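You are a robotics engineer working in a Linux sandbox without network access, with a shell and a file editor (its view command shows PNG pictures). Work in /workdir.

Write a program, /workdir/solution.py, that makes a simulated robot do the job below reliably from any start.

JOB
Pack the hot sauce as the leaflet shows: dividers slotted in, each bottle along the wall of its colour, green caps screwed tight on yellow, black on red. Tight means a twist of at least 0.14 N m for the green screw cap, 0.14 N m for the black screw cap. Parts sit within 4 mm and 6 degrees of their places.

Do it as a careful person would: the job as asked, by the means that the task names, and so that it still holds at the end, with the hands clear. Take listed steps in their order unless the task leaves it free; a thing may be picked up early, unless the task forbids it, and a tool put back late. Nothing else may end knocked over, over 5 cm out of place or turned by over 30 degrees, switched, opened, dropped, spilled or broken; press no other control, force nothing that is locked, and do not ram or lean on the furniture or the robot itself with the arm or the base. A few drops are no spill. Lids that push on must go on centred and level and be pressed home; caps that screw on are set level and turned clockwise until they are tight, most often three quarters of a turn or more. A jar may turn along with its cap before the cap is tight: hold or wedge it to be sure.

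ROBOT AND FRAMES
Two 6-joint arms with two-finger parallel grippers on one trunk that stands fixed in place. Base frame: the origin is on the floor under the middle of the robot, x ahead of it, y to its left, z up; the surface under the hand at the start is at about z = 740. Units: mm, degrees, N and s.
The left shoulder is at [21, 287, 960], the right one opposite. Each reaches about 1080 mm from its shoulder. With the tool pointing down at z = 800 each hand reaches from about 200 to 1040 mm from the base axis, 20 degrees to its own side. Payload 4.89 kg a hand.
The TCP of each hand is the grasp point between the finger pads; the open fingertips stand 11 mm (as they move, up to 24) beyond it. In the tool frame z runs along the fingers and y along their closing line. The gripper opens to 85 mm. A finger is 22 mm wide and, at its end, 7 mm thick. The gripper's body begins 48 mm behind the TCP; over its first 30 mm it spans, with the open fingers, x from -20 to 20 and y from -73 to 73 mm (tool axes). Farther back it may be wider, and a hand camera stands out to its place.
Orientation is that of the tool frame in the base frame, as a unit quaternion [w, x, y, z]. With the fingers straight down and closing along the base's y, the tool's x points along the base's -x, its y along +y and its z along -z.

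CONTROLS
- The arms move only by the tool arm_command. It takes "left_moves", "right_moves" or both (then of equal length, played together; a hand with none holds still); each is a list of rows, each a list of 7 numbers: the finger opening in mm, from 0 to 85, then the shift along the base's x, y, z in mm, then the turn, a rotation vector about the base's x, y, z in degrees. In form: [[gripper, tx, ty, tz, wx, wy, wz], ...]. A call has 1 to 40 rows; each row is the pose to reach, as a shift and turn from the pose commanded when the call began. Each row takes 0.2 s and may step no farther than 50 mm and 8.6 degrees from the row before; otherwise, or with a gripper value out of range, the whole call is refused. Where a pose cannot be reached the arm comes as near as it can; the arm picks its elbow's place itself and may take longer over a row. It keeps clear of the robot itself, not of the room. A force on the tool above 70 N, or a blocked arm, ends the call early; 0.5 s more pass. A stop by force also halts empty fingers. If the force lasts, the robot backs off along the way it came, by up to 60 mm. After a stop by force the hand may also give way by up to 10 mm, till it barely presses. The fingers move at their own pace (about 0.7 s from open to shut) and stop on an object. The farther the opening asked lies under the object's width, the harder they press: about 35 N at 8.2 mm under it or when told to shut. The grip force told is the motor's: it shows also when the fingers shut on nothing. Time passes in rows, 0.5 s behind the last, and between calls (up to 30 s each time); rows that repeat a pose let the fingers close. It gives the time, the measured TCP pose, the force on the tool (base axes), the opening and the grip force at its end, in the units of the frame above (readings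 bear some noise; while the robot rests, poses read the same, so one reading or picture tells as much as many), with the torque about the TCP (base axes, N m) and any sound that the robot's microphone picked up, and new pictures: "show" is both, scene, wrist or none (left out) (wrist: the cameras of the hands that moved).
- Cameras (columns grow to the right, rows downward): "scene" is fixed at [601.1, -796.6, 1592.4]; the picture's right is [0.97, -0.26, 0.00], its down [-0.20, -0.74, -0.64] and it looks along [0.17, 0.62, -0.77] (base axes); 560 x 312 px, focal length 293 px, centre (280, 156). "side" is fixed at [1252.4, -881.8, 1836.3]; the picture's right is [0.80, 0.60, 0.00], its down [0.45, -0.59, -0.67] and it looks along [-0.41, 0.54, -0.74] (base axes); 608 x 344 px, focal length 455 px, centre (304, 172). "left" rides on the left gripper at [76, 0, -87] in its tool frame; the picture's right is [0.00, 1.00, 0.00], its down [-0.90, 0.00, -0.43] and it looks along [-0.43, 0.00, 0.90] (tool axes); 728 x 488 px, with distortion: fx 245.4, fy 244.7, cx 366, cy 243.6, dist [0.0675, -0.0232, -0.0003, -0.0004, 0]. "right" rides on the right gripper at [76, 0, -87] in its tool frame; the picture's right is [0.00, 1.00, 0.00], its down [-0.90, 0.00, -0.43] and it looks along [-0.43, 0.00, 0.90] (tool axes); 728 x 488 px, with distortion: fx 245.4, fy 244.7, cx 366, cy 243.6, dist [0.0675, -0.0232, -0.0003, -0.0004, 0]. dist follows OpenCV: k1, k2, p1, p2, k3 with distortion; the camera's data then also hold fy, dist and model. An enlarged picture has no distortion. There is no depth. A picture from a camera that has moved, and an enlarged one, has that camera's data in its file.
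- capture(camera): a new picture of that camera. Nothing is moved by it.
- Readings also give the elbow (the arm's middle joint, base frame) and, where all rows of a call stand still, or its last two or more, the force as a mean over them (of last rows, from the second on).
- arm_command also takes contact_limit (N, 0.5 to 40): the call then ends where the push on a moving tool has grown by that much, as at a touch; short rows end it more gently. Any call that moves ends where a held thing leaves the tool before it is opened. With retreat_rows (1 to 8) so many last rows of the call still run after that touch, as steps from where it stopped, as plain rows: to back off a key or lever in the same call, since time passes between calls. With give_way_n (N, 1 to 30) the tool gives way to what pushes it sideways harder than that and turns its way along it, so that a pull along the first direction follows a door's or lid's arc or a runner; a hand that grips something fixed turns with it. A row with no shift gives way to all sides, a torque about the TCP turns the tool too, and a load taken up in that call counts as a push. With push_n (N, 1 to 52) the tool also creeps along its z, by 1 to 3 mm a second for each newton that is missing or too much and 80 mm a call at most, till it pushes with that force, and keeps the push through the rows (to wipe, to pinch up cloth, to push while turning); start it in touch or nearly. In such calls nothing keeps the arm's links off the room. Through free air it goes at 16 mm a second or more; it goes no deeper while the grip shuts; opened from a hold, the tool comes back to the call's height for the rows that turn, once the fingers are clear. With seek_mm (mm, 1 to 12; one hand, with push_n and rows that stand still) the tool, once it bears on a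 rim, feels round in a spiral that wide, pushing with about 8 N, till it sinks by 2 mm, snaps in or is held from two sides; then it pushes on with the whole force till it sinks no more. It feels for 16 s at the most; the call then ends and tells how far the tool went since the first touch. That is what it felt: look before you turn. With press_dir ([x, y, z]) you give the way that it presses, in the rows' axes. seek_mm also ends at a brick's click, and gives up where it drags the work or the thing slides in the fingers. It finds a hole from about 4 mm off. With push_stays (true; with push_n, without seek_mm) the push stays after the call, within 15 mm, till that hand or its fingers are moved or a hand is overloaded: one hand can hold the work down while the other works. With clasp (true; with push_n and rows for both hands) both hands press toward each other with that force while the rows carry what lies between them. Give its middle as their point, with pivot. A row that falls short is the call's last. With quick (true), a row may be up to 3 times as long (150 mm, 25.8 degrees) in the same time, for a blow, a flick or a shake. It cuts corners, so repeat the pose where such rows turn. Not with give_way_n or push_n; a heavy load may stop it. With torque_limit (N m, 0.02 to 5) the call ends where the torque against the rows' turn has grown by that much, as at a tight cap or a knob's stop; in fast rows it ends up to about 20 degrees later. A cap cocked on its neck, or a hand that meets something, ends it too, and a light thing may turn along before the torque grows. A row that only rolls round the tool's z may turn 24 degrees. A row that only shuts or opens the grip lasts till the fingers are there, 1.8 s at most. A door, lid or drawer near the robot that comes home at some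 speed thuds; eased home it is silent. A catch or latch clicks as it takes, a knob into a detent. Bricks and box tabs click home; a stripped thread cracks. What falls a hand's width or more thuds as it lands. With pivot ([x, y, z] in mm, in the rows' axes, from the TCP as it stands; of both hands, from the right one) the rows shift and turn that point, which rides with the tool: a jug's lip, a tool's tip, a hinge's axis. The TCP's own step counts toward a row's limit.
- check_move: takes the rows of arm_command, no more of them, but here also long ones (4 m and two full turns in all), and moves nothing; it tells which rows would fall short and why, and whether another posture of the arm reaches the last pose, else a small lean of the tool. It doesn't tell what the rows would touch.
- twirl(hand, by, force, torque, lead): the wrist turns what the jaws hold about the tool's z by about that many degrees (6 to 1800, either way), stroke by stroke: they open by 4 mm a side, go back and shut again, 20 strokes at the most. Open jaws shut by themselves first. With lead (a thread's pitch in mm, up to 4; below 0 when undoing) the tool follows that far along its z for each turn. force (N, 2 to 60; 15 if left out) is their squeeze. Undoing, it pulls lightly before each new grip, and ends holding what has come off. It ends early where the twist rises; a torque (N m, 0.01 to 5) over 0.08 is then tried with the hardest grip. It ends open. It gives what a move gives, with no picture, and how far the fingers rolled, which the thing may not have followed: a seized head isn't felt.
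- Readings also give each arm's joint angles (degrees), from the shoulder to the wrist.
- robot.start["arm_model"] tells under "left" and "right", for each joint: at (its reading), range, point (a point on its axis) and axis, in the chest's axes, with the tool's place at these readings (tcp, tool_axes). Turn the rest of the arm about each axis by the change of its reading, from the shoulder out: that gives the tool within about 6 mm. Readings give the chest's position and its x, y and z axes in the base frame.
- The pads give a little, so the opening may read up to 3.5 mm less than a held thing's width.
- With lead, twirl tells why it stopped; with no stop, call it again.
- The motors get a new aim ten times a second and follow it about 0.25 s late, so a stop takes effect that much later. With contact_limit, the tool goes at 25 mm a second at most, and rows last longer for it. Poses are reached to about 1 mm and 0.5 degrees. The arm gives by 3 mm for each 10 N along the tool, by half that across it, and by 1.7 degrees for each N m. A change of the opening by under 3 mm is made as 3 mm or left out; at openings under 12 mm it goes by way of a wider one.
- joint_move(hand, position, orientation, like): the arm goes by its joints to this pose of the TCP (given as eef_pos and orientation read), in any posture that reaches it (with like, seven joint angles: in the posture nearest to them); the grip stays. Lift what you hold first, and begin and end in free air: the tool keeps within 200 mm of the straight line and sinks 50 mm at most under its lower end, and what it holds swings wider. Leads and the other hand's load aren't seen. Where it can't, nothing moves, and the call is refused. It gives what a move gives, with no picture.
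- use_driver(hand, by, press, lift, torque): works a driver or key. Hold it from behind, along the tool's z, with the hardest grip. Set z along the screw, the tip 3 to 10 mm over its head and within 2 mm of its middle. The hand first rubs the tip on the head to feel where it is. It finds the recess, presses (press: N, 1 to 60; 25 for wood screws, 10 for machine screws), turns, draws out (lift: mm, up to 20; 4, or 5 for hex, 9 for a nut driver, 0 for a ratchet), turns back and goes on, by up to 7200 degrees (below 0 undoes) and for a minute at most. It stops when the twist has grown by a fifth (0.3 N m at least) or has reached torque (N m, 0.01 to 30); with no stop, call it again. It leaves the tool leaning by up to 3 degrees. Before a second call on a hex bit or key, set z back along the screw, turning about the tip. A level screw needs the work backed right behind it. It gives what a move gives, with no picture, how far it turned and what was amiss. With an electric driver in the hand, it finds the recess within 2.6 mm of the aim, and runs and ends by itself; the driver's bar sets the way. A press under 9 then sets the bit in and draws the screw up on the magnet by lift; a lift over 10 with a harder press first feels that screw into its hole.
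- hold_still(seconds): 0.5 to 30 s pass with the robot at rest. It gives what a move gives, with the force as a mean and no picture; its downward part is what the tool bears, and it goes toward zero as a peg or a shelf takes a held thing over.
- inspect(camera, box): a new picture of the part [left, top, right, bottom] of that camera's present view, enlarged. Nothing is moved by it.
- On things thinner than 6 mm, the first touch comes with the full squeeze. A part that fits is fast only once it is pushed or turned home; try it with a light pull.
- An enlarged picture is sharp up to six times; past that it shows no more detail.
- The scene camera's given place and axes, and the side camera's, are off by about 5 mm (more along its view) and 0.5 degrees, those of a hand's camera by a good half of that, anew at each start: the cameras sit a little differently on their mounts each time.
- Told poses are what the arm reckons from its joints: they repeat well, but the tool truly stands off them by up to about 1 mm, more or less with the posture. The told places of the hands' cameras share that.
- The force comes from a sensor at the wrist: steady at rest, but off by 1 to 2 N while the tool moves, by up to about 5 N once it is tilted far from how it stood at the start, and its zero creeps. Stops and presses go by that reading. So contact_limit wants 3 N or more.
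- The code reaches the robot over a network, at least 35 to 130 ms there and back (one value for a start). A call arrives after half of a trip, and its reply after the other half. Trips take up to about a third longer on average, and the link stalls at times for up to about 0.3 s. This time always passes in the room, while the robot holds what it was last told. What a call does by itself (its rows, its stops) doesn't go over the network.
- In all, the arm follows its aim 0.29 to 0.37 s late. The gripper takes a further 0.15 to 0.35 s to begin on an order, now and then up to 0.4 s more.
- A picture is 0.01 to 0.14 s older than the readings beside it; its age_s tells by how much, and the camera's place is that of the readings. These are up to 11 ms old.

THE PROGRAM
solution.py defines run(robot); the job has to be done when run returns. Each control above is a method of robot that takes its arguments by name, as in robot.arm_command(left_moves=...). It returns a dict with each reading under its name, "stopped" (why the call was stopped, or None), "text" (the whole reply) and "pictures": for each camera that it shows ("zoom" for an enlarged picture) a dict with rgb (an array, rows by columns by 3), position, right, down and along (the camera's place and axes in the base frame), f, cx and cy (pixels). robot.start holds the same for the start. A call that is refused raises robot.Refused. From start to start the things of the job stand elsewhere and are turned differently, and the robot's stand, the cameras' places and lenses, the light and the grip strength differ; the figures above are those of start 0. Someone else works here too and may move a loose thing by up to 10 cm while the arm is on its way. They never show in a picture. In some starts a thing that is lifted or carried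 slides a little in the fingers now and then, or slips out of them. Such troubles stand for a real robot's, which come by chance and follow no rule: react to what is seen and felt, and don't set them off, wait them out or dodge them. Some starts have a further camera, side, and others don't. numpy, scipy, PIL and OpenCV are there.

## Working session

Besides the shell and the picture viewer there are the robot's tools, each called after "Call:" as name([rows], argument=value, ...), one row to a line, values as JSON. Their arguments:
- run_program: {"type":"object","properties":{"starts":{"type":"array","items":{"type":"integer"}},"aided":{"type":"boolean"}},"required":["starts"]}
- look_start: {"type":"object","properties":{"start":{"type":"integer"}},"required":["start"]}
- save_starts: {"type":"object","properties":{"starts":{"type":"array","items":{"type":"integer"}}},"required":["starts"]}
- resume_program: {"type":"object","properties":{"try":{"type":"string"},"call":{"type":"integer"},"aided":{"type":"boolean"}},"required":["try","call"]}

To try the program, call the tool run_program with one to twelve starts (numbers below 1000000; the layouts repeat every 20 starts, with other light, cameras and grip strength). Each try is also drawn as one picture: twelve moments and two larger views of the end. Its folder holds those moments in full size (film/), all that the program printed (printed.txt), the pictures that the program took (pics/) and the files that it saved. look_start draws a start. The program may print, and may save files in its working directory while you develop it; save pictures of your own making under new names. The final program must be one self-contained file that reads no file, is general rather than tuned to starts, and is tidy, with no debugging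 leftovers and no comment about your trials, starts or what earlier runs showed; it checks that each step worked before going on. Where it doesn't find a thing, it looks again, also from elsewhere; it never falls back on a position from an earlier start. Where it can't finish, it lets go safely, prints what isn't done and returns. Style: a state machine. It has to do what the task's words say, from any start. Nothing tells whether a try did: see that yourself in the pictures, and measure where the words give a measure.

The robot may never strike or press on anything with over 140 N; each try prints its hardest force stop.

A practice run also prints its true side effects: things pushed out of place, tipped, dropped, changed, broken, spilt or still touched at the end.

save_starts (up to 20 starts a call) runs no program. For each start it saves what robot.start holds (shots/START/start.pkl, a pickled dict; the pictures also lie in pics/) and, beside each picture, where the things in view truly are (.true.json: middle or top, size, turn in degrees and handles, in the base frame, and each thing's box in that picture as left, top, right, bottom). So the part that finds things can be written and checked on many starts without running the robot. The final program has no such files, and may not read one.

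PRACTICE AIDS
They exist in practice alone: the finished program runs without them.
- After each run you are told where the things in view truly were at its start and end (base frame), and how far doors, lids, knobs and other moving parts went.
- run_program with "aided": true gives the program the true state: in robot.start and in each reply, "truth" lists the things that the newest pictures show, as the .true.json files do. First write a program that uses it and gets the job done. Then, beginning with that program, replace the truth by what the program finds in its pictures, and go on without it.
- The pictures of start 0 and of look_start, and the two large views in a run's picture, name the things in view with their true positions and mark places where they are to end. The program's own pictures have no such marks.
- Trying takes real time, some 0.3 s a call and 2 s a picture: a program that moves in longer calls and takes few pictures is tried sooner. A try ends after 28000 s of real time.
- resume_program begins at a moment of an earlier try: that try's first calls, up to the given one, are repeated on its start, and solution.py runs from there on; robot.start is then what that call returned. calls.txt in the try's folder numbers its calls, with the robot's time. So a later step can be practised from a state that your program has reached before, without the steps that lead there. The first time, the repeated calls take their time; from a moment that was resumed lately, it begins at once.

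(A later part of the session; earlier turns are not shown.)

Call:
run_program(starts=[7,11,8,5], aided=true)

```text
start 7: the program ran to its end; ended at 749 s after 383 calls; force stops 0; side effects: none; picture: runs/021_start7/film.png
truly, at the start (base frame, mm): sauce carton middle [716.0, 70.0, 777.0], turned -113.0 degrees; long divider middle [807.0, 350.0, 776.0], turned -90.0 degrees; short divider middle [765.0, 350.0, 776.0], turned -90.0 degrees; short divider middle [723.0, 350.0, 776.0], turned -90.0 degrees; yellow sauce bottle middle [500.0, -131.0, 810.0], turned 5.0 degrees; yellow sauce bottle middle [624.0, -362.0, 810.0], turned 161.0 degrees; yellow sauce bottle middle [804.0, -402.0, 810.0], turned -84.0 degrees; red sauce bottle middle [720.0, -150.0, 810.0], turned 129.0 degrees; red sauce bottle middle [541.0, -57.0, 810.0], turned 90.0 degrees; red sauce bottle middle [625.0, -146.0, 810.0], turned 161.0 degrees; green screw cap middle [612.0, 374.0, 748.0], turned -76.0 degrees; green screw cap middle [551.0, -272.0, 748.0], turned 3.0 degrees; green screw cap middle [845.0, 227.0, 748.0], turned -83.0 degrees; black screw cap middle [508.0, 421.0, 748.0], turned -89.0 degrees; black screw cap middle [535.0, 130.0, 748.0], turned -96.0 degrees; black screw cap middle [542.0, 46.0, 748.0], turned -107.0 degrees
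truly, at the end (base frame, mm): sauce carton middle [720.0, 71.0, 777.0], turned -115.0 degrees; long divider middle [721.0, 70.0, 779.0], turned -115.0 degrees; short divider middle [731.0, 93.0, 779.0], turned 155.0 degrees; short divider middle [710.0, 47.0, 779.0], turned 155.0 degrees; yellow sauce bottle middle [719.0, 126.0, 817.0], turned 3.0 degrees; yellow sauce bottle middle [698.0, 81.0, 817.0], turned 163.0 degrees; yellow sauce bottle middle [678.0, 36.0, 817.0], turned -144.0 degrees; red sauce bottle middle [743.0, 61.0, 817.0], turned 89.0 degrees; red sauce bottle middle [766.0, 105.0, 817.0], turned 93.0 degrees; red sauce bottle middle [722.0, 15.0, 817.0], turned 137.0 degrees; green screw cap middle [698.0, 81.0, 882.0], turned -152.0 degrees; green screw cap middle [719.0, 126.0, 882.0], turned 2.0 degrees; green screw cap middle [678.0, 36.0, 882.0], turned 175.0 degrees; black screw cap middle [743.0, 61.0, 882.0], turned -176.0 degrees; black screw cap middle [722.0, 15.0, 882.0], turned -143.0 degrees; black screw cap middle [766.0, 105.0, 882.0], turned -122.0 degrees
The hot sauce is packed.

start 11: the program ran to its end; ended at 962 s after 533 calls; force stops 0; side effects: none; picture: runs/021_start11/film.png
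truly, at the start (base frame, mm): sauce carton middle [799.0, -50.0, 777.0], turned 164.0 degrees; long divider middle [857.0, 200.0, 776.0], turned -90.0 degrees; short divider middle [815.0, 200.0, 776.0], turned -90.0 degrees; short divider middle [773.0, 200.0, 776.0], turned -90.0 degrees; yellow sauce bottle middle [638.0, -339.0, 810.0], turned 137.0 degrees; yellow sauce bottle middle [586.0, -243.0, 810.0], turned 34.0 degrees; yellow sauce bottle middle [886.0, -351.0, 810.0], turned -113.0 degrees; red sauce bottle middle [982.0, -459.0, 810.0], turned 179.0 degrees; red sauce bottle middle [685.0, -437.0, 810.0], turned 167.0 degrees; red sauce bottle middle [548.0, -403.0, 810.0], turned 127.0 degrees; green screw cap middle [627.0, 55.0, 748.0], turned -88.0 degrees; green screw cap middle [571.0, -477.0, 748.0], turned 112.0 degrees; green screw cap middle [643.0, 282.0, 748.0], turned -108.0 degrees; black screw cap middle [572.0, 71.0, 748.0], turned -91.0 degrees; black screw cap middle [907.0, -170.0, 748.0], turned 174.0 degrees; black screw cap middle [973.0, 150.0, 748.0], turned 160.0 degrees
truly, at the end (base frame, mm): sauce carton middle [799.0, -50.0, 777.0], turned 164.0 degrees; long divider middle [799.0, -51.0, 779.0], turned -16.0 degrees; short divider middle [824.0, -57.0, 779.0], turned -106.0 degrees; short divider middle [774.0, -44.0, 779.0], turned -105.0 degrees; yellow sauce bottle middle [638.0, -339.0, 810.0], turned 137.0 degrees; yellow sauce bottle middle [584.0, -244.0, 810.0], turned 34.0 degrees; yellow sauce bottle middle [886.0, -351.0, 810.0], turned -113.0 degrees; red sauce bottle middle [742.0, -62.0, 817.0], turned -167.0 degrees; red sauce bottle middle [841.0, -89.0, 817.0], turned -163.0 degrees; red sauce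 bottle middle [791.0, -75.0, 817.0], turned 156.0 degrees; green screw cap middle [627.0, 55.0, 748.0], turned -88.0 degrees; green screw cap middle [571.0, -477.0, 748.0], turned 112.0 degrees; green screw cap middle [643.0, 282.0, 748.0], turned -108.0 degrees; black screw cap middle [572.0, 71.0, 748.0], turned -91.0 degrees; black screw cap middle [907.0, -170.0, 748.0], turned 174.0 degrees; black screw cap middle [973.0, 150.0, 748.0], turned 160.0 degrees
Trouble: there is no clear way for the hand
Trouble: there is no clear way for the hand
Trouble: there is no clear way for the hand
Trouble: there is no clear way for the hand
Trouble: there is no clear way for the hand
Trouble: there is no clear way for the hand
Trouble: there is no clear way for the hand
Trouble: there is no clear way for the hand
Trouble: there is no clear way for the hand
Trouble: there is no clear way for the hand
Trouble: there is no clear way for the hand
Trouble: there is no clear way for the hand
Trouble: there is no clear way for the hand
Not done: yellow bottle, yellow bottle, yellow bottle, black cap, black cap, black cap, green cap, green cap, green cap (there is no clear way for the hand).

start 8: the program ran to its end; ended at 656 s after 375 calls; force stops 0; side effects: none; picture: runs/021_start8/film.png
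truly, at the start (base frame, mm): sauce carton middle [687.0, -175.0, 777.0], turned -40.0 degrees; long divider middle [807.0, 250.0, 776.0], turned -90.0 degrees; short divider middle [765.0, 250.0, 776.0], turned -90.0 degrees; short divider middle [723.0, 250.0, 776.0], turned -90.0 degrees; yellow sauce bottle middle [515.0, -422.0, 810.0], turned -16.0 degrees; yellow sauce bottle middle [778.0, -405.0, 810.0], turned -180.0 degrees; yellow sauce bottle middle [770.0, -511.0, 810.0], turned 27.0 degrees; red sauce bottle middle [522.0, -292.0, 810.0], turned 69.0 degrees; red sauce bottle middle [536.0, -8.0, 810.0], turned 152.0 degrees; red sauce bottle middle [970.0, -451.0, 810.0], turned 152.0 degrees; green screw cap middle [656.0, 175.0, 748.0], turned -107.0 degrees; green screw cap middle [737.0, -347.0, 748.0], turned -79.0 degrees; green screw cap middle [576.0, 117.0, 748.0], turned 127.0 degrees; black screw cap middle [510.0, 215.0, 748.0], turned -125.0 degrees; black screw cap middle [523.0, -91.0, 748.0], turned -5.0 degrees; black screw cap middle [632.0, 116.0, 748.0], turned 93.0 degrees
truly, at the end (base frame, mm): sauce carton middle [687.0, -175.0, 777.0], turned -40.0 degrees; long divider middle [687.0, -175.0, 779.0], turned -40.0 degrees; short divider middle [668.0, -159.0, 779.0], turned 50.0 degrees; short divider middle [707.0, -191.0, 779.0], turned 50.0 degrees; yellow sauce bottle middle [515.0, -422.0, 810.0], turned -16.0 degrees; yellow sauce bottle middle [778.0, -405.0, 810.0], turned -180.0 degrees; yellow sauce bottle middle [770.0, -511.0, 810.0], turned 27.0 degrees; red sauce bottle middle [743.0, -188.0, 817.0], turned 74.0 degrees; red sauce bottle middle [703.0, -157.0, 817.0], turned 128.0 degrees; red sauce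 bottle middle [877.0, -340.0, 763.0], turned -142.0 degrees; green screw cap middle [656.0, 175.0, 748.0], turned -107.0 degrees; green screw cap middle [737.0, -347.0, 748.0], turned -79.0 degrees; green screw cap middle [576.0, 117.0, 748.0], turned 127.0 degrees; black screw cap middle [510.0, 215.0, 748.0], turned -125.0 degrees; black screw cap middle [523.0, -91.0, 748.0], turned -5.0 degrees; black screw cap middle [632.0, 116.0, 748.0], turned 93.0 degrees
Trouble: the part slipped out of the fingers
Trouble: the part slipped out of the fingers
Trouble: no red bottle is within reach
Trouble: no red bottle is within reach
Trouble: no red bottle is within reach
Trouble: no red bottle is within reach
Trouble: no red bottle is within reach
Trouble: no red bottle is within reach
Trouble: no red bottle is within reach
Trouble: no red bottle is within reach
Trouble: no red bottle is within reach
Trouble: no red bottle is within reach
Trouble: no red bottle is within reach
Not done: red bottle, yellow bottle, yellow bottle, yellow bottle, black cap, black cap, black cap, green cap, green cap, green cap (no red bottle is within reach).

start 5: the program ran to its end; ended at 666 s after 407 calls; force stops 0; side effects: none; picture: runs/021_start5/film.png
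truly, at the start (base frame, mm): sauce carton middle [637.0, -64.0, 777.0], turned 157.0 degrees; long divider middle [757.0, 200.0, 776.0], turned -90.0 degrees; short divider middle [715.0, 200.0, 776.0], turned -90.0 degrees; short divider middle [673.0, 200.0, 776.0], turned -90.0 degrees; yellow sauce bottle middle [753.0, -325.0, 810.0], turned 146.0 degrees; yellow sauce bottle middle [852.0, -460.0, 810.0], turned 8.0 degrees; yellow sauce bottle middle [472.0, -28.0, 810.0], turned -15.0 degrees; red sauce bottle middle [491.0, -513.0, 810.0], turned -69.0 degrees; red sauce bottle middle [654.0, -311.0, 810.0], turned -5.0 degrees; red sauce bottle middle [679.0, -476.0, 810.0], turned -25.0 degrees; green screw cap middle [796.0, 73.0, 748.0], turned 172.0 degrees; green screw cap middle [677.0, -390.0, 748.0], turned 113.0 degrees; green screw cap middle [471.0, 131.0, 748.0], turned -40.0 degrees; black screw cap middle [594.0, 275.0, 748.0], turned -124.0 degrees; black screw cap middle [539.0, -272.0, 748.0], turned -156.0 degrees; black screw cap middle [573.0, 95.0, 748.0], turned -80.0 degrees
truly, at the end (base frame, mm): sauce carton middle [636.0, -64.0, 777.0], turned 157.0 degrees; long divider middle [636.0, -65.0, 779.0], turned -24.0 degrees; short divider middle [613.0, -55.0, 779.0], turned -113.0 degrees; short divider middle [658.0, -75.0, 779.0], turned -114.0 degrees; yellow sauce bottle middle [818.0, -203.0, 763.0], turned -20.0 degrees; yellow sauce bottle middle [600.0, -22.0, 817.0], turned 44.0 degrees; yellow sauce bottle middle [691.0, -62.0, 817.0], turned -18.0 degrees; red sauce bottle middle [673.0, -110.0, 817.0], turned -18.0 degrees; red sauce bottle middle [579.0, -68.0, 817.0], turned 16.0 degrees; red sauce bottle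 middle [625.0, -89.0, 817.0], turned 11.0 degrees; green screw cap middle [796.0, 73.0, 748.0], turned 172.0 degrees; green screw cap middle [677.0, -390.0, 748.0], turned 113.0 degrees; green screw cap middle [471.0, 131.0, 748.0], turned -40.0 degrees; black screw cap middle [594.0, 275.0, 748.0], turned -124.0 degrees; black screw cap middle [539.0, -272.0, 748.0], turned -156.0 degrees; black screw cap middle [573.0, 95.0, 748.0], turned -80.0 degrees
Trouble: the part slipped out of the fingers
Trouble: no yellow bottle is within reach
Trouble: no yellow bottle is within reach
Trouble: no yellow bottle is within reach
Trouble: no yellow bottle is within reach
Trouble: no yellow bottle is within reach
Trouble: no yellow bottle is within reach
Trouble: no yellow bottle is within reach
Trouble: no yellow bottle is within reach
Trouble: no yellow bottle is within reach
Trouble: no yellow bottle is within reach
Trouble: no yellow bottle is within reach
Trouble: no yellow bottle is within reach
Not done: yellow bottle, black cap, black cap, black cap, green cap, green cap, green cap (no yellow bottle is within reach).
```

```bash
cd /workdir && wc -l src/*.py && cat src/a_base.py src/b_see.py
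```

```text
  123 src/a_base.py
  183 src/b_see.py
  219 src/c_find.py
  227 src/d_move.py
  513 src/e_job.py
 1265 total
"""Packs the hot sauce: dividers into the carton, bottles into the cells, caps screwed tight.

Lengths are in mm, angles in degrees, forces in N, all in the robot's base frame.
"""
from contextlib import suppress
from itertools import product

import cv2
import numpy as np
from scipy import ndimage
from scipy.spatial.distance import cdist
from scipy.spatial.transform import Rotation

HANDS = ("left", "right")
UP = np.array([0.0, 0.0, 1.0])
DOWN = np.diag([-1.0, 1.0, -1.0])
TABLE = 740.0
FINGERTIP = 24.0

CARTON = np.array([166.0, 115.0, 68.0])
CARTON_FLOOR = 4.0
CELL = 51.0
RACK = np.array([178.0, 130.0, 18.0])
DIVIDER_LENGTH = {"long": 158.0, "short": 107.0}
DIVIDER_HEIGHT, DIVIDER_THICKNESS = 64.0, 3.0
BOTTLE_HEIGHT, BOTTLE_RADIUS = 140.0, 22.5
CAP_HEIGHT, CAP_RADIUS = 17.0, 15.0
CAP_FOR = {"red": "black", "yellow": "green"}


def turn(vector):
    """The rotation matrix of a rotation vector."""
    return Rotation.from_rotvec(vector, degrees=True).as_matrix()


def turn_vector(matrix):
    return Rotation.from_matrix(matrix).as_rotvec(degrees=True)


def yawed(angle):
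    return turn(UP * angle)


def heading(vector):
    return np.degrees(np.arctan2(vector[1], vector[0]))


def wrap(angle, period=360.0):
    return (angle + period / 2) % period - period / 2


def unit(vector):
    return vector / max(np.linalg.norm(vector), 1e-9)


def angle_between(a, b):
    return np.degrees(np.arccos(np.clip(unit(a) @ unit(b), -1, 1)))


def at_height(point, z):
    return np.array([point[0], point[1], z], float)


def apart(a, b):
    """The distance of two points as seen from above."""
    return np.hypot(a[0] - b[0], a[1] - b[1])


def lattice(xs, ys, zs):
    return np.stack(np.meshgrid(xs, ys, zs, indexing="ij"), -1).reshape(-1, 3).astype(float)


def corners(size):
    return lattice(*[(-s / 2, s / 2) for s in size])


def rings(*radius_and_height, count=36):
    a = np.linspace(0, 2 * np.pi, count, endpoint=False)
    return np.vstack([np.c_[r * np.cos(a), r * np.sin(a), np.full(count, z)]
                      for r, z in radius_and_height])


# Convex shapes about each thing's middle.
CARTON_SHAPE = corners(CARTON)
BOTTLE_BODY = rings((22.5, -70), (22.5, 15), (19.5, 33), (13, 48), count=24)
BOTTLE_SHAPE = np.vstack([BOTTLE_BODY, rings((11.5, 70), count=24)])
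FOIL_SHAPE = rings((8.27, 70.0))
CAP_SHAPE = rings((14.85, -8.5), (14.7, 7.5), (13.8, 8.5))
DIVIDER_SHAPE = {size: corners((length, DIVIDER_THICKNESS, DIVIDER_HEIGHT))
                 for size, length in DIVIDER_LENGTH.items()}


class Pose:
    """A place and axes (the columns of a matrix)."""

    def __init__(self, place, axes=np.eye(3)):
        self.place, self.axes = np.array(place, float), np.array(axes, float)

    def __call__(self, points):
        return np.asarray(points, float) @ self.axes.T + self.place

    def __mul__(self, other):
        return Pose(self(other.place), self.axes @ other.axes)

    def inverse(self):
        return Pose(-self.place @ self.axes, self.axes.T)

    def local(self, points):
        return (np.asarray(points, float) - self.place) @ self.axes

    def moved(self, shift, rotation=(0, 0, 0)):
        return Pose(self.place + shift, turn(rotation) @ self.axes)

    def at(self, z):
        return Pose(at_height(self.place, z), self.axes)

    @property
    def yaw(self):
        return heading(self.axes[:, 0])

    @property
    def tilt(self):
        return angle_between(self.axes[:, 2], UP)


# ---------------------------------------------------------------- pictures

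WARM, COOL = np.array([1.0, 0.0, -1.0]), np.array([-1.0, 0.0, 1.0])
GREEN, DARK, PALE = np.array([-1.0, 1.0, 0.0]), np.full(3, -0.5), np.array([1.5, 0.0, -0.75])


class Camera:
    """What is learnt about a hand's camera: its colour cast and how it sits on its mount."""

    def __init__(self):
        self.tint = np.ones(3)
        self.mount = np.zeros(6)


class View:
    """A picture of a hand's camera."""

    def __init__(self, picture, camera, opening):
        self.camera, self.opening = camera, opening
        self.raw = np.asarray(picture["rgb"])[..., :3]
        axes = np.stack([picture[k] for k in ("right", "down", "along")], 1)
        self.told = Pose(picture["position"], Rotation.from_matrix(axes).as_matrix())
        self.focal = np.array([picture["f"], picture.get("fy", picture["f"])], float)
        self.centre = np.array([picture["cx"], picture["cy"]], float)
        self.radial = np.array(picture.get("dist", (0, 0))[:2], float)
        self.size = np.array(self.raw.shape[1::-1])
        self._rgb = None

    @property
    def eye(self):
        return self.told * Pose(self.camera.mount[:3], turn(self.camera.mount[3:]))

    @property
    def rgb(self):
        """The picture without its colour cast, scaled so that the table is near 1."""
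        if self._rgb is None:
            rgb = cv2.GaussianBlur(self.raw.astype(np.float32), (0, 0), 0.7)
            self._rgb = rgb / np.float32(self.camera.tint)
        return self._rgb

    def rays(self, points):
        local = self.eye.local(points)
        return local[..., :2] / np.maximum(local[..., 2:], 1.0)

    def to_pixels(self, rays):
        square = np.minimum((rays ** 2).sum(-1, keepdims=True), 2.9)
        bend = 1 + square * (self.radial[0] + square * self.radial[1])
        return rays * bend * self.focal + self.centre

    def pixels(self, points):
        return self.to_pixels(self.rays(points))

    def shows(self, rays):
        """Which rays lie in the picture and pass the gripper."""
        pixels, across, down = self.to_pixels(rays), np.abs(rays[..., 0]), rays[..., 1]
        inside = ((pixels > 1) & (pixels < self.size - 2)).all(-1) & ((rays ** 2).sum(-1) < 2.9)
        before_fingers = down < 0.04 + 0.55 * np.maximum(0, across - 0.45)
        between_fingers = (across < (self.opening / 2 - 4) / 128) & (down < 0.55)
        return inside & (before_fingers | between_fingers)

    def sample(self, image, pixels):
        pixels = np.float32(pixels)
        return cv2.remap(image, pixels[..., 0], pixels[..., 1], cv2.INTER_LINEAR,
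                         borderMode=cv2.BORDER_REPLICATE)

    def colours(self, points):
        """The colours at points of the room, and which of the points are in sight."""
        rays = self.rays(points)
        shape = rays.shape[:-1]
        pixels = self.to_pixels(rays).reshape(shape[0], -1, 2)
        return self.sample(self.rgb, pixels).reshape(*shape, 3), self.shows(rays)

    def beside(self, solids):
        """A picture that is 0 where one of the convex solids shows, else 1."""
        free = np.ones(self.raw.shape[:2], np.uint8)
        for solid in solids:
            pixels = np.clip(self.pixels(solid), -3000, 3000)
            cv2.fillConvexPoly(free, cv2.convexHull(np.int32(np.round(pixels))), 0)
        return np.float32(cv2.erode(free, np.ones((5, 5), np.uint8)))


def has_colour(rgb, colour):
    r, g, b = rgb[..., 0], rgb[..., 1], rgb[..., 2]
    if colour == "red":
        return (r > 0.3) & (g < 0.5 * r) & (b < 0.5 * r)
    if colour == "yellow":
        return (r > 0.4) & (g > 0.55 * r) & (g < 0.95 * r) & (b < 0.33 * r)
    if colour == "green":
        return (g > 0.2) & (g > 1.35 * r) & (g > 1.2 * b)
    if colour == "tan":
        return (r > 0.4) & (g > 0.6 * r) & (g < 0.95 * r) & (b > 0.33 * r) & (b < 0.8 * r)
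    brightest = rgb.max(-1)
    if colour == "table":
        return (rgb.min(-1) > 0.84 * brightest) & (brightest > 0.5)
    return rgb.min(-1) > 0.75 * brightest - 0.03


class Outline:
    """Where a view shows the edge of a convex shape, searched near where it is expected."""

    def __init__(self, view, free, shape, pose, cue, reach):
        points = pose(shape)
        rays = view.rays(points)
        order = cv2.convexHull(np.float32(rays), returnPoints=False)[:, 0]
        spacing = max(np.ptp(shape, axis=0).max() / 40, 1.5)
        own, along = [], []
        for a, b in zip(shape[order], shape[np.roll(order, -1)]):
            length = np.linalg.norm(b - a)
            count = max(round(length / spacing), 3 if length > 2.9 else 1)
            own += [a + (b - a) * (k + 1) / (count + 1) for k in range(count)]
            along += [unit(b - a)] * count
        own, along = np.array(own), np.array(along)
        rays = view.rays(pose(own))
        keep = view.shows(rays) & (view.sample(free, view.to_pixels(rays)[None])[0] > 0.5)
        self.view, self.own, self.share = view, own[keep], keep.mean()
        if not keep.any():
            return
        pixels = view.pixels(pose(self.own))
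        tangent = view.pixels(pose(self.own + 0.5 * along[keep])) - pixels
        tangent /= np.linalg.norm(tangent, axis=1, keepdims=True) + 1e-9
        self.normal = np.c_[tangent[:, 1], -tangent[:, 0]]
        self.scale = view.eye.local(pose(self.own))[:, 2] / view.focal[0]
        half = int(np.clip(reach / np.median(self.scale), 2, 60)) + 2
        steps = np.arange(-half, half + 1)
        line = pixels[:, None] + steps[:, None] * self.normal[:, None]
        level = sum(view.sample(view.rgb, line + k * tangent[:, None]) for k in (-1, 0, 1)) @ cue / 3
        fall = level[:, :-2] - level[:, 2:]
        steep = ndimage.gaussian_filter1d(np.tanh(2 * level) if cue is WARM else level, 1.2, 1, 1)
        nearness = 1 - 0.4 * (steps[1:-1] / half) ** 2
        best = np.clip((-steep[:, 1:-1] * nearness).argmax(1), 1, fall.shape[1] - 2)
        window = np.clip(best[:, None] + np.arange(-2, 3), 0, fall.shape[1] - 1)
        weight = np.maximum(np.take_along_axis(fall, window, 1), 0) ** 2 + 1e-9
        offset = (steps[1:-1][window] * weight).sum(1) / weight.sum(1)
        self.found = pixels + offset[:, None] * self.normal
        self.clear = np.sqrt(weight.max(1)) > 0.04

    def misses(self, pose):
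        """How far each edge point lies from the shape's outline at this pose."""
        gap = self.view.pixels(pose(self.own)) - self.found
        return (gap * self.normal).sum(1) * self.scale * self.clear


def fit(views, shape, pose, cue, freedom, reaches, hiders=(), cameras=()):
    """Moves a convex shape until its outline lies on the edges in the views.

    freedom is how far the pose may be off in its three shifts and turns; the mounts of the
    given cameras are fitted along with it. Gives the pose and the share of outline that agrees.
    """
    spread = np.concatenate([freedom] + [[3, 3, 3, 0.4, 0.4, 0.4]] * len(cameras))
    free = np.flatnonzero(spread)
    change = np.concatenate([np.zeros(6)] + [camera.mount for camera in cameras])

    def apply(values):
        change[free] = values * spread[free]
        for k, camera in enumerate(cameras, 1):
            camera.mount = change[6 * k:6 * k + 6].copy()
        return pose.moved(change[:3], change[3:6])

    def misses(values):
        trial = apply(values)
        return np.concatenate([outline.misses(trial) for outline in outlines])

    values, identity = change[free] / spread[free], np.eye(len(free))
    masks = [view.beside(hiders) for view in views]
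    for reach in reaches:
        outlines = [Outline(*pair, shape, apply(values), cue, reach) for pair in zip(views, masks)]
        outlines = [outline for outline in outlines if len(outline.own) >= 6]
        if not outlines:
            return pose, 0.0
        noise = np.concatenate([0.3 + o.scale for o in outlines])
        base = misses(values)
        slopes = np.stack([misses(values + 0.01 * row) - base for row in identity], 1) / 0.01
        step = np.zeros(len(free))
        for tolerance in np.geomspace(reach, max(reach / 8, 0.4), 8):
            weight = 1 / (1 + ((base + slopes @ step) / tolerance) ** 2) ** 2 / noise ** 2 / 4
            weighted = slopes.T * weight
            step = -np.linalg.solve(weighted @ slopes + identity, weighted @ base + values)
        values = values + step
    result = apply(values)
    agree = np.concatenate([o.clear & (np.abs(o.misses(result)) < 0.4 + o.scale) for o in outlines])
    return result, agree.mean()
```

```bash
cd /workdir && cat src/c_find.py
```

```text
# ---------------------------------------------------------------- finding things

class Chart:
    """Several views laid over each other on level grids, as if seen from above."""

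    def __init__(self, views, centre=(680, 0), half=(450, 750), step=2.5, hiders=()):
        self.views, self.step = views, step
        self.free = [view.beside(hiders) for view in views]
        self.xs, self.ys = (np.arange(c - h, c + h, step) for c, h in zip(centre, half))

    def points(self, z):
        return lattice(self.xs, self.ys, [z]).reshape(len(self.xs), len(self.ys), 3)

    def layer(self, z, *features):
        """The mean over the views of each feature of the colours at this height."""
        points = self.points(z)
        total, count = np.zeros((len(features), *points.shape[:2]), np.float32), 0
        for view, free in zip(self.views, self.free):
            rays = view.rays(points)
            pixels = view.to_pixels(rays)
            rgb = view.sample(view.rgb, pixels)
            seen = view.shows(rays) & (view.sample(free, pixels) > 0.5)
            total += [feature(rgb) * seen for feature in features]
            count = count + seen
        self.count = count
        return total / np.maximum(count, min(2, len(self.views))).astype(np.float32)

    def colour(self, z, *colours):
        return self.layer(z, *[lambda rgb, c=c: has_colour(rgb, c) for c in colours])

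    def mean(self, image, inside, extent):
        """Averages round each cell over the offsets (x, y) for which inside holds."""
        span = np.arange(-int(extent / self.step), int(extent / self.step) + 1) * self.step
        kernel = np.float32(inside(*np.meshgrid(span, span, indexing="ij")))
        return cv2.filter2D(np.float32(image), -1, kernel / kernel.sum())

    def disc(self, image, radius, inner=-1):
        return self.mean(image, lambda x, y: (np.hypot(x, y) <= radius) & (np.hypot(x, y) > inner), radius)

    def bar(self, image, yaw, length, width, along=0.0, across=0.0):
        c, s = np.cos(np.radians(yaw)), np.sin(np.radians(yaw))

        def inside(x, y):
            edge = np.maximum(np.abs(c * x + s * y - along) - length / 2,
                              np.abs(c * y - s * x - across) - width / 2)
            return np.clip(0.5 - edge / self.step, 0, 1)

        return self.mean(image, inside, np.hypot(abs(along) + length / 2, abs(across) + width / 2) + 3)

    def peaks(self, score, least, spacing):
        """The best cells, as (score, place, index), no two nearer than spacing."""
        score, grid, found = score.copy(), self.points(0), []
        while score.max() > least and len(found) < 12:
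            index = np.unravel_index(score.argmax(), score.shape)
            found.append((score[index], grid[index], index))
            score[np.linalg.norm(grid - grid[index], axis=-1) < spacing] = -np.inf
        return found


def learn_tint(camera, views):
    """Takes the table's grey, which is the commonest colour in sight, as the camera's white."""
    table = lattice(np.arange(480, 900, 8), np.arange(-620, 620, 8), [TABLE])
    rgb = np.vstack([view.sample(view.raw, view.pixels(table)[None])[0][view.shows(view.rays(table))]
                     for view in views]) + 1.0
    hues = np.log(rgb[:, [0, 2]] / rgb[:, [1]])
    alike = cdist(hues[::len(hues) // 300], hues) < 0.04
    camera.tint = np.median(rgb[alike[alike.sum(1).argmax()]], 0)


def find_board(views):
    """The leaflet's leaning board as a cloud of points, from features that views share."""
    sift, features = cv2.SIFT_create(1200), []
    for view in views:
        keys, marks = sift.detectAndCompute(cv2.cvtColor(view.raw, cv2.COLOR_RGB2GRAY), None)
        if len(keys) < 10:
            continue
        pixels = np.array([key.pt for key in keys])
        rays = (pixels - view.centre) / view.focal
        for _ in range(10):
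            rays += 0.8 * (pixels - view.to_pixels(rays)) / view.focal
        seen = view.shows(rays)
        rays = np.c_[rays, np.ones(len(rays))] @ view.eye.axes.T
        features.append((view.eye.place, (rays / np.linalg.norm(rays, axis=1)[:, None])[seen], marks[seen]))
    cloud = []
    for k, (eye_a, rays_a, marks_a) in enumerate(features):
        for eye_b, rays_b, marks_b in features[:k]:
            for pair in cv2.BFMatcher().knnMatch(marks_a, marks_b, 2):
                if len(pair) == 2 and pair[0].distance < 0.8 * pair[1].distance:
                    a, b = rays_a[pair[0].queryIdx], rays_b[pair[0].trainIdx]
                    depth, miss = np.linalg.lstsq(np.c_[a, -b], eye_b - eye_a, rcond=None)[:2]
                    if a @ b < 0.97 and miss[0] < 16 and depth.min() > 100:
                        cloud.append(eye_a + a * depth[0])
    cloud = np.array([p for p in cloud if TABLE + 10 < p[2] < TABLE + 400]).reshape(-1, 3)
    board, chance = cloud[:0], np.random.default_rng(0)
    for _ in range(500 if len(cloud) > 3 else 0):
        a, b, c = cloud[chance.choice(len(cloud), 3, replace=False)]
        normal = unit(np.cross(b - a, c - a))
        near = cloud[np.abs((cloud - a) @ normal) < 4]
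        if 0.1 < abs(normal[2]) < 0.8 and len(near) > len(board):
            board = near
    if len(board) < 40:
        return None
    normal = np.linalg.svd(board - board.mean(0), full_matrices=False)[2][2]
    level = unit(np.cross(UP, normal * np.sign(normal[2])))
    slope = np.cross(normal * np.sign(normal[2]), level)
    frame = Pose(board.mean(0), np.c_[level, slope, np.cross(level, slope)])
    low, high = np.percentile(frame.local(board), (1.5, 98.5), axis=0)
    foot = (TABLE - frame.place[2]) / slope[2]
    return frame(lattice(np.arange(low[0] - 40, high[0] + 40, 4), np.arange(foot - 3, high[1] + 45, 4), [0]))


def find_carton(views):
    """The carton's rough pose; its y axis points to the red wall."""
    chart = Chart(views, step=4.0)
    red, yellow, tan = chart.colour(TABLE + CARTON[2], "red", "yellow", "tan")
    coloured, best = red + yellow + tan, (0.25, None)
    length, width = CARTON[:2]
    for yaw in range(0, 360, 5):
        walls = np.minimum(chart.bar(red, yaw, length, 6, 0, width / 2 - 4),
                           chart.bar(yellow, yaw, length, 6, 0, 4 - width / 2))
        ends = np.minimum(*[chart.bar(tan, yaw, 6, width - 20, k * (length / 2 - 4)) for k in (-1, 1)])
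        beyond = sum(chart.bar(coloured, yaw, length, 6, 0, k * (width / 2 + 8)) for k in (-1, 1))
        score = 0.7 * walls + 0.3 * ends - 0.1 * beyond
        for value, place, _ in chart.peaks(score, best[0], np.inf):
            best = (value, Pose(at_height(place, TABLE + 3 + CARTON[2] / 2), yawed(yaw)))
    return best[1]


def find_table(chart):
    """The outline of the table's top, as a polygon."""
    bare = chart.disc(chart.colour(TABLE, "table")[0], 20) > 0.85
    return cv2.convexHull(np.float32(chart.points(0)[bare][:, :2]))


def find_racks(chart):
    """Poses of rack-sized tan oblongs, best first."""
    tan = chart.colour(TABLE + RACK[2], "tan")[0]
    length, width = RACK[:2] - 6
    scores = np.array([2 * chart.bar(tan, yaw, length, width) - 1.4 * chart.bar(tan, yaw, length + 24, width + 24)
                       for yaw in range(0, 180, 5)])
    return [Pose(at_height(place, TABLE + RACK[2] / 2), yawed(5 * scores[:, index[0], index[1]].argmax()))
            for _, place, index in chart.peaks(scores.max(0), 0.55, 150)]


def find_standing_bottles(chart, colour):
    """Places where a bottle of this colour stands, best first."""
    foot, shoulder, neck, above = (chart.colour(TABLE + z, colour)[0] for z in (8, 95, 131, 175))
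    score = (chart.disc(foot, 22) + chart.disc(shoulder, 21) + chart.disc(neck, 11)) / 3
    score += 0.15 - 0.2 * chart.disc(neck, 24, 16) - 0.2 * chart.disc(above, 12)
    return [(value, place) for value, place, _ in chart.peaks(score, 0.6, 45)]


def find_caps(chart, colour):
    """Places of cap-sized spots of this colour on the table, best first."""
    z = TABLE + 9
    if colour == "green":
        spot, grey = chart.colour(z, "green", "grey")
    else:
        shade, grey = chart.layer(z, lambda rgb: np.log(rgb.max(-1) + 0.03), lambda rgb: has_colour(rgb, "grey"))
        levels = np.uint8(np.clip(180 + 60 * shade, 0, 255))
        around = (cv2.medianBlur(levels, int(40 / chart.step) * 2 + 1) - 180.0) / 60
        spot = np.clip((around - shade) / 0.8, 0, 1) * grey
    score = (chart.disc(spot, 16) - chart.disc(spot, 32, 22)) * (chart.disc(grey, 45, 25) > 0.5)
    return [(value, place) for value, place, _ in chart.peaks(score, 0.2, 30)]


def find_mouth(views, expected, radius, hiders=()):
    """The standing bottle whose foil-sealed mouth is nearest to where one is expected."""
    chart = Chart(views, expected.place, (radius + 14, radius + 14), 1.0, hiders)
    warm = chart.layer(expected.place[2] + BOTTLE_HEIGHT / 2, lambda rgb: np.tanh(3 * rgb @ WARM))[0]
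    lip = np.min([chart.bar(warm, yaw, 3, 8, 10) for yaw in range(0, 360, 60)], 0)
    score = 0.5 * (lip + chart.disc(warm, 11, 8.5)) - chart.disc(warm, 7)
    for _, place, _ in sorted(chart.peaks(score, 0.15, 15), key=lambda peak: apart(peak[1], expected.place)):
        start = Pose(at_height(place, expected.place[2]))
        pose, share = fit(views, FOIL_SHAPE, start, COOL, (4, 4, 1, 0, 0, 0), (2.5, 1.2), hiders)
        if share > 0.75:
            return pose
    return None


def top_edge(size):
    return DIVIDER_SHAPE[size][1::2]


def find_standing_dividers(views, centre, hiders=()):
    """Upright dividers near a place, as (size, pose), by their pale top edges."""
    chart = Chart(views, centre, (170, 170), 1.5, hiders)
    candidates = []
    for top in TABLE + np.array([68.0, 64.0, 82.0]):
        pale = chart.layer(top, lambda rgb: (rgb @ PALE) * has_colour(rgb, "tan"))[0]
        best, best_yaw = np.zeros_like(pale), np.zeros_like(pale)
        for yaw in range(0, 180, 2):
            ridge = chart.bar(pale, yaw, 24, 2) - np.maximum(*[chart.bar(pale, yaw, 24, 2, 0, k) for k in (-4.5, 4.5)])
            score = chart.bar(np.clip(ridge, 0, 0.5), yaw, 95, 1.5)
            best_yaw[score > best] = yaw
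            best = np.maximum(best, score)
        for value, place, index in chart.peaks(best, 0.12, 25):
            candidates.append((value, Pose(at_height(place, top), yawed(best_yaw[index]))))
    found = []
    for _, line in sorted(candidates, key=lambda candidate: -candidate[0]):
        if any(abs(pose.local(line.place)[1]) < 18 and apart(pose.place, line.place) < 100 for _, pose in found):
            continue
        span = np.arange(-150.0, 151)
        level = []
        for view in views:
            rgb, seen = view.colours(line(lattice(span, (-4.5, 0, 4.5), [0]).reshape(-1, 3, 3)))
            level.append(np.where(seen, (rgb @ PALE) * has_colour(rgb, "tan"), np.nan))
        level = np.ma.masked_invalid(level).mean(0).filled(0)
        ridge = level[:, 1] - np.maximum(level[:, 0], level[:, 2])
        ridge = np.clip(ridge / max(np.median(ridge[110:190]), 0.05), 0, 1) - 0.45
        sums = {size: np.convolve(ridge, np.ones(int(length)), "same") for size, length in DIVIDER_LENGTH.items()}
        size = max(sums, key=lambda name: sums[name].max())
        start = line * Pose([span[sums[size].argmax()], 0, -DIVIDER_HEIGHT / 2])
        pose, share = fit(views, top_edge(size), start, PALE, (3, 3, 3, 0, 0, 2), (2.5, 1.5), hiders)
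        if share > 0.6:
            found.append((size, pose))
    return found
```

```bash
cd /workdir && cat src/d_move.py
```

```text
# ---------------------------------------------------------------- moving

class Trouble(Exception):
    """A step has not gone as it should."""


class Arm:
    """One arm with its gripper and its camera. aim is the pose last commanded."""

    def __init__(self, robot, name):
        self.robot, self.name, self.reading = robot, name, robot.start
        self.side = 1 if name == "left" else -1
        self.base = np.array([60.0, 420.0 * self.side, 960.0])
        self.aim, self.grip, self.loaded = self.pose, 85.0, False
        self.camera = Camera()
        self.finder = View(robot.start["pictures"][name], self.camera, self.grip)
        self.mounting = self.pose.inverse() * self.finder.told

    def read(self, key):
        return np.array(self.reading[f"{self.name}_{key}"], float)

    @property
    def pose(self):
        return Pose(self.read("eef_pos"), Rotation.from_quat(np.roll(self.read("orientation"), -1)).as_matrix())

    def wrist(self, place, along):
        """The wrist's middle, the direction of the link that leads to it, and the elbow's axis."""
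        middle = place - 242 * along
        offset = np.degrees(np.arcsin(min(134 / apart(middle, self.base), 1)))
        axis = yawed(heading(middle - self.base) + self.side * offset)[:, 1]
        return middle, unit(np.cross(along, axis)), axis

    def roll(self, tool):
        """The angle of the last joint, counterclockwise as seen from behind the tool."""
        link = self.wrist(tool.place, tool.axes[:, 2])[1]
        return heading(-link @ tool.axes)

    def rolled(self, place, along, roll):
        link = self.wrist(place, along)[1]
        x = turn(-along * roll) @ -link
        return Pose(place, np.c_[x, np.cross(along, x), along])

    def margin(self, tool):
        """How far a pose lies within the arm's reach."""
        middle, link, axis = self.wrist(tool.place, tool.axes[:, 2])
        if abs(axis @ tool.axes[:, 2]) > 0.93:
            return -1.0
        span = np.linalg.norm(np.cross(middle - 100 * link - self.base, axis))
        return min(812 - span, span - 170, tool.place[0] - 290, middle[0] - 230)

    def within_reach(self, tool):
        roll, inward = self.roll(tool), unit(at_height(self.base - tool.place, 0))
        for back in range(0, 300, 5):
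            nearer = self.rolled(tool.place + back * inward, tool.axes[:, 2], roll)
            if self.margin(nearer) >= 0:
                return nearer
        return tool

    def line(self, start, goal, step):
        """Evenly spaced poses that lead to the goal without winding the last joint past its end."""
        first, last = self.roll(start), self.roll(goal)
        a, b = start.axes[:, 2], goal.axes[:, 2]
        swing = unit(np.cross(a, b)) * angle_between(a, b)
        count = max(int(np.ceil(np.linalg.norm(goal.place - start.place) / step)), 1)
        while True:
            poses = [self.rolled(start.place + (goal.place - start.place) * t, turn(swing * t) @ a,
                                 first + (last - first) * t) for t in np.linspace(0, 1, count + 1)]
            widest = max(np.linalg.norm(turn_vector(q.axes @ p.axes.T)) for p, q in zip(poses, poses[1:]))
            if widest < 8 and abs(last - first) < 90 * count:
                return poses[1:]
            count = max(int(count * widest / 7.5), count + 1)

    def send(self, rows, **options):
        """Plays rows of shift and turn; tells whether the limit that was asked for ended them."""
        moves = [[float(value) for value in (self.grip, *row)] for row in rows]
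        self.reading = self.robot.arm_command(**{f"{self.name}_moves": moves}, **options)
        stopped, short = self.reading["stopped"], "out of reach" in self.reading["text"]
        self.aim = self.pose if stopped or short else self.aim.moved(rows[-1][:3], rows[-1][3:])
        if self.loaded and (self.read("opening") < 1 or "left the tool" in (stopped or "")):
            self.loaded = False
            raise Trouble("the part slipped out of the fingers")
        if short or (stopped and "asked" not in stopped):
            raise Trouble(f"the {self.name} arm was held up")
        return bool(stopped)

    def rows_to(self, poses):
        return [[*(pose.place - self.aim.place), *turn_vector(pose.axes @ self.aim.axes.T)] for pose in poses]

    def move(self, *goals, step=None, **options):
        """Goes through the goals in straight lines; tells whether a touch ended the move."""
        poses = [self.aim]
        for goal in goals:
            poses += self.line(poses[-1], goal, step or (25 if self.loaded else 40))
        poses = poses[1:] + poses[-1:]
        for k in range(0, len(poses), 20):
            if self.send(self.rows_to(poses[k:k + 20]), **options):
                return True
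        if np.linalg.norm(self.pose.place - self.aim.place) > 1.6:
            self.aim = self.pose
        return False

    def press(self, goal):
        """Aims at a pose that contact keeps the tool from reaching."""
        self.send(self.rows_to(self.line(self.aim, goal, 4) + [goal]))

    def rise(self, by):
        self.move(self.within_reach(self.aim.moved(UP * by)))

    def feel_down(self, goal, force):
        return self.move(goal, step=4, contact_limit=force)

    def set_grip(self, opening):
        if opening != self.grip:
            self.grip, self.loaded = opening, False
            self.send([np.zeros(6)])

    def look(self, points=None):
        """A picture of the camera; with points, an enlarged one of the part that shows them."""
        if points is None:
            picture = self.robot.capture(camera=self.name)["pictures"][self.name]
        else:
            self.finder.told = self.pose * self.mounting
            pixels, size = self.finder.pixels(points), self.finder.size
            low = np.clip(pixels.min(0) - 6, 0, size - 30)
            high = np.clip(pixels.max(0) + 6, low + 30, size)
            box = [int(value) for value in (*low, *high)]
            picture = self.robot.inspect(camera=self.name, box=box)["pictures"]["zoom"]
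        return View(picture, self.camera, self.grip or float(self.read("opening")) + 10)


def skin(size):
    """Points on the faces of a box."""
    points = lattice(*[np.linspace(-s / 2, s / 2, int(s / 6) + 2) for s in size])
    return points[(np.abs(points) > np.divide(size, 2) - 0.01).any(1)]


CARTON_SKIN = np.array([p for p in skin(CARTON) if (np.abs(p[:2]) > CARTON[:2] / 2 - 0.01).any()])
RACK_SKIN = skin(RACK)
BOTTLE_SKIN = rings(*[(np.interp(z, (15, 33, 48), (22.5, 19.5, 12)), z) for z in range(-70, 71, 7)], count=18)


class Thing:
    """A divider, bottle or cap; its sort is its size or its colour."""

    def __init__(self, kind, sort, pose):
        self.kind, self.sort, self.pose = kind, sort, pose
        self.shape = {"bottle": BOTTLE_SHAPE, "cap": CAP_SHAPE}.get(kind, DIVIDER_SHAPE.get(sort))
        self.size = np.ptp(self.shape, axis=0)
        self.skin = {"bottle": BOTTLE_SKIN, "cap": CAP_SHAPE}.get(kind, skin(self.size))

    def __str__(self):
        return f"{self.sort} {self.kind}"

    @property
    def hull(self):
        return self.pose(self.shape)

    @property
    def upright(self):
        return self.pose.tilt < 8


class Clearance:
    """How near the hand, its wrist and what it holds come to the table and to obstacles."""

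    def __init__(self, arm, obstacles, opening, load=None, hold=None):
        self.arm, self.obstacles, self.load, self.hold = arm, obstacles, load, hold
        half = opening / 2
        # Each box of the hand: x from, x to, half width, z from, z to.
        boxes = np.array([(-11, 11, half + 8, 0, FINGERTIP), (-13, 13, half + 20, -20, 0),
                          (-20, 20, min(73, half + 42), -48, -20), (-20, 20, 73, -78, -48),
                          (-42, 42, 42, -240, -78), (42, 100, 45, -112, -72)])
        self.middles = np.c_[boxes[:, :2].mean(1), np.zeros(len(boxes)), boxes[:, 3:].mean(1)]
        self.halves = np.c_[np.ptp(boxes[:, :2], axis=1) / 2, boxes[:, 2], np.ptp(boxes[:, 3:], axis=1) / 2]
        self.body = np.vstack([m + corners(2 * h) for m, h in zip(self.middles[1:], self.halves[1:])])

    def __call__(self, tool):
        middle, link, axis = self.arm.wrist(tool.place, tool.axes[:, 2])
        joints = np.array([middle, middle - 100 * link, middle - 100 * link + self.arm.side * 134 * axis])
        gaps = [tool(self.body)[:, 2].min() - TABLE, joints[:, 2].min() - 62 - TABLE]
        gaps.append(cdist(joints, self.obstacles).min() - 62)
        near = self.obstacles[cdist([tool.place], self.obstacles)[0] < 260]
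        if len(near):
            beyond = np.abs(tool.local(near)[:, None] - self.middles) - self.halves
            gaps.append(np.linalg.norm(np.maximum(beyond, 0), axis=2).min())
        if self.load:
            held = tool * self.hold
            gaps.append(held(self.load.shape)[:, 2].min() - TABLE)
            if len(near):
                radius = self.load.size[1] / 2
                beyond = np.maximum(np.abs(held.local(near)) - self.load.size / 2 + (radius, radius, 0), 0)
                gaps.append(np.hypot(np.maximum(np.hypot(*beyond.T[:2]) - radius, 0), beyond[:, 2]).min())
        return min(gaps)

    def allows(self, start, goal, gap):
        return all(self.arm.margin(pose) >= 0 and self(pose) >= gap for pose in self.arm.line(start, goal, 15))

    def route(self, start, goal):
        """The shortest way of the form up, across and down that keeps clear of everything."""
        lowest = max(start.place[2], goal.place[2])
        aside = np.cross(UP, unit(at_height(goal.place - start.place, 0)))
        options = [(rise, bend) for rise in range(0, 300, 15) for bend in (0, -60, 60, -120, 120)]
        for gap in (15, 8):
            for rise, bend in sorted(options, key=lambda option: 2 * option[0] + abs(option[1])):
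                up, over = (self.arm.within_reach(pose.at(lowest + rise)) for pose in (start, goal))
                way = [up, over]
                if bend:
                    along = unit(up.axes[:, 2] + over.axes[:, 2])
                    roll = (self.arm.roll(up) + self.arm.roll(over)) / 2
                    way.insert(1, self.arm.rolled((up.place + over.place) / 2 + bend * aside, along, roll))
                if (min(self(pose) for pose in way) >= gap
                        and all(self.allows(a, b, gap) for a, b in zip(way, way[1:]))
                        and self.allows(start, up, min(gap, self(start)) - 1)
                        and self.allows(over, goal, min(gap, self(goal)) - 1)):
                    return [pose for pose, last in zip(way + [goal], [start] + way)
                            if not np.allclose(pose(np.eye(3)), last(np.eye(3)), atol=1e-3)] or [goal]
        raise Trouble("there is no clear way for the hand")

    def effort(self, tool, lift):
        """How awkward it is to come down to this pose from above; infinite if it cannot be done."""
        margin = min(self.arm.margin(tool), self.arm.margin(tool.moved(UP * lift)))
        roll = abs(self.arm.roll(tool))
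        if margin < 0 or roll > 165 or (gap := self(tool)) < 3:
            return np.inf
        return 4 * max(15 - gap, 0) + 0.3 * max(30 - margin, 0) + roll / 30 + apart(tool.place, self.arm.base) / 50
```

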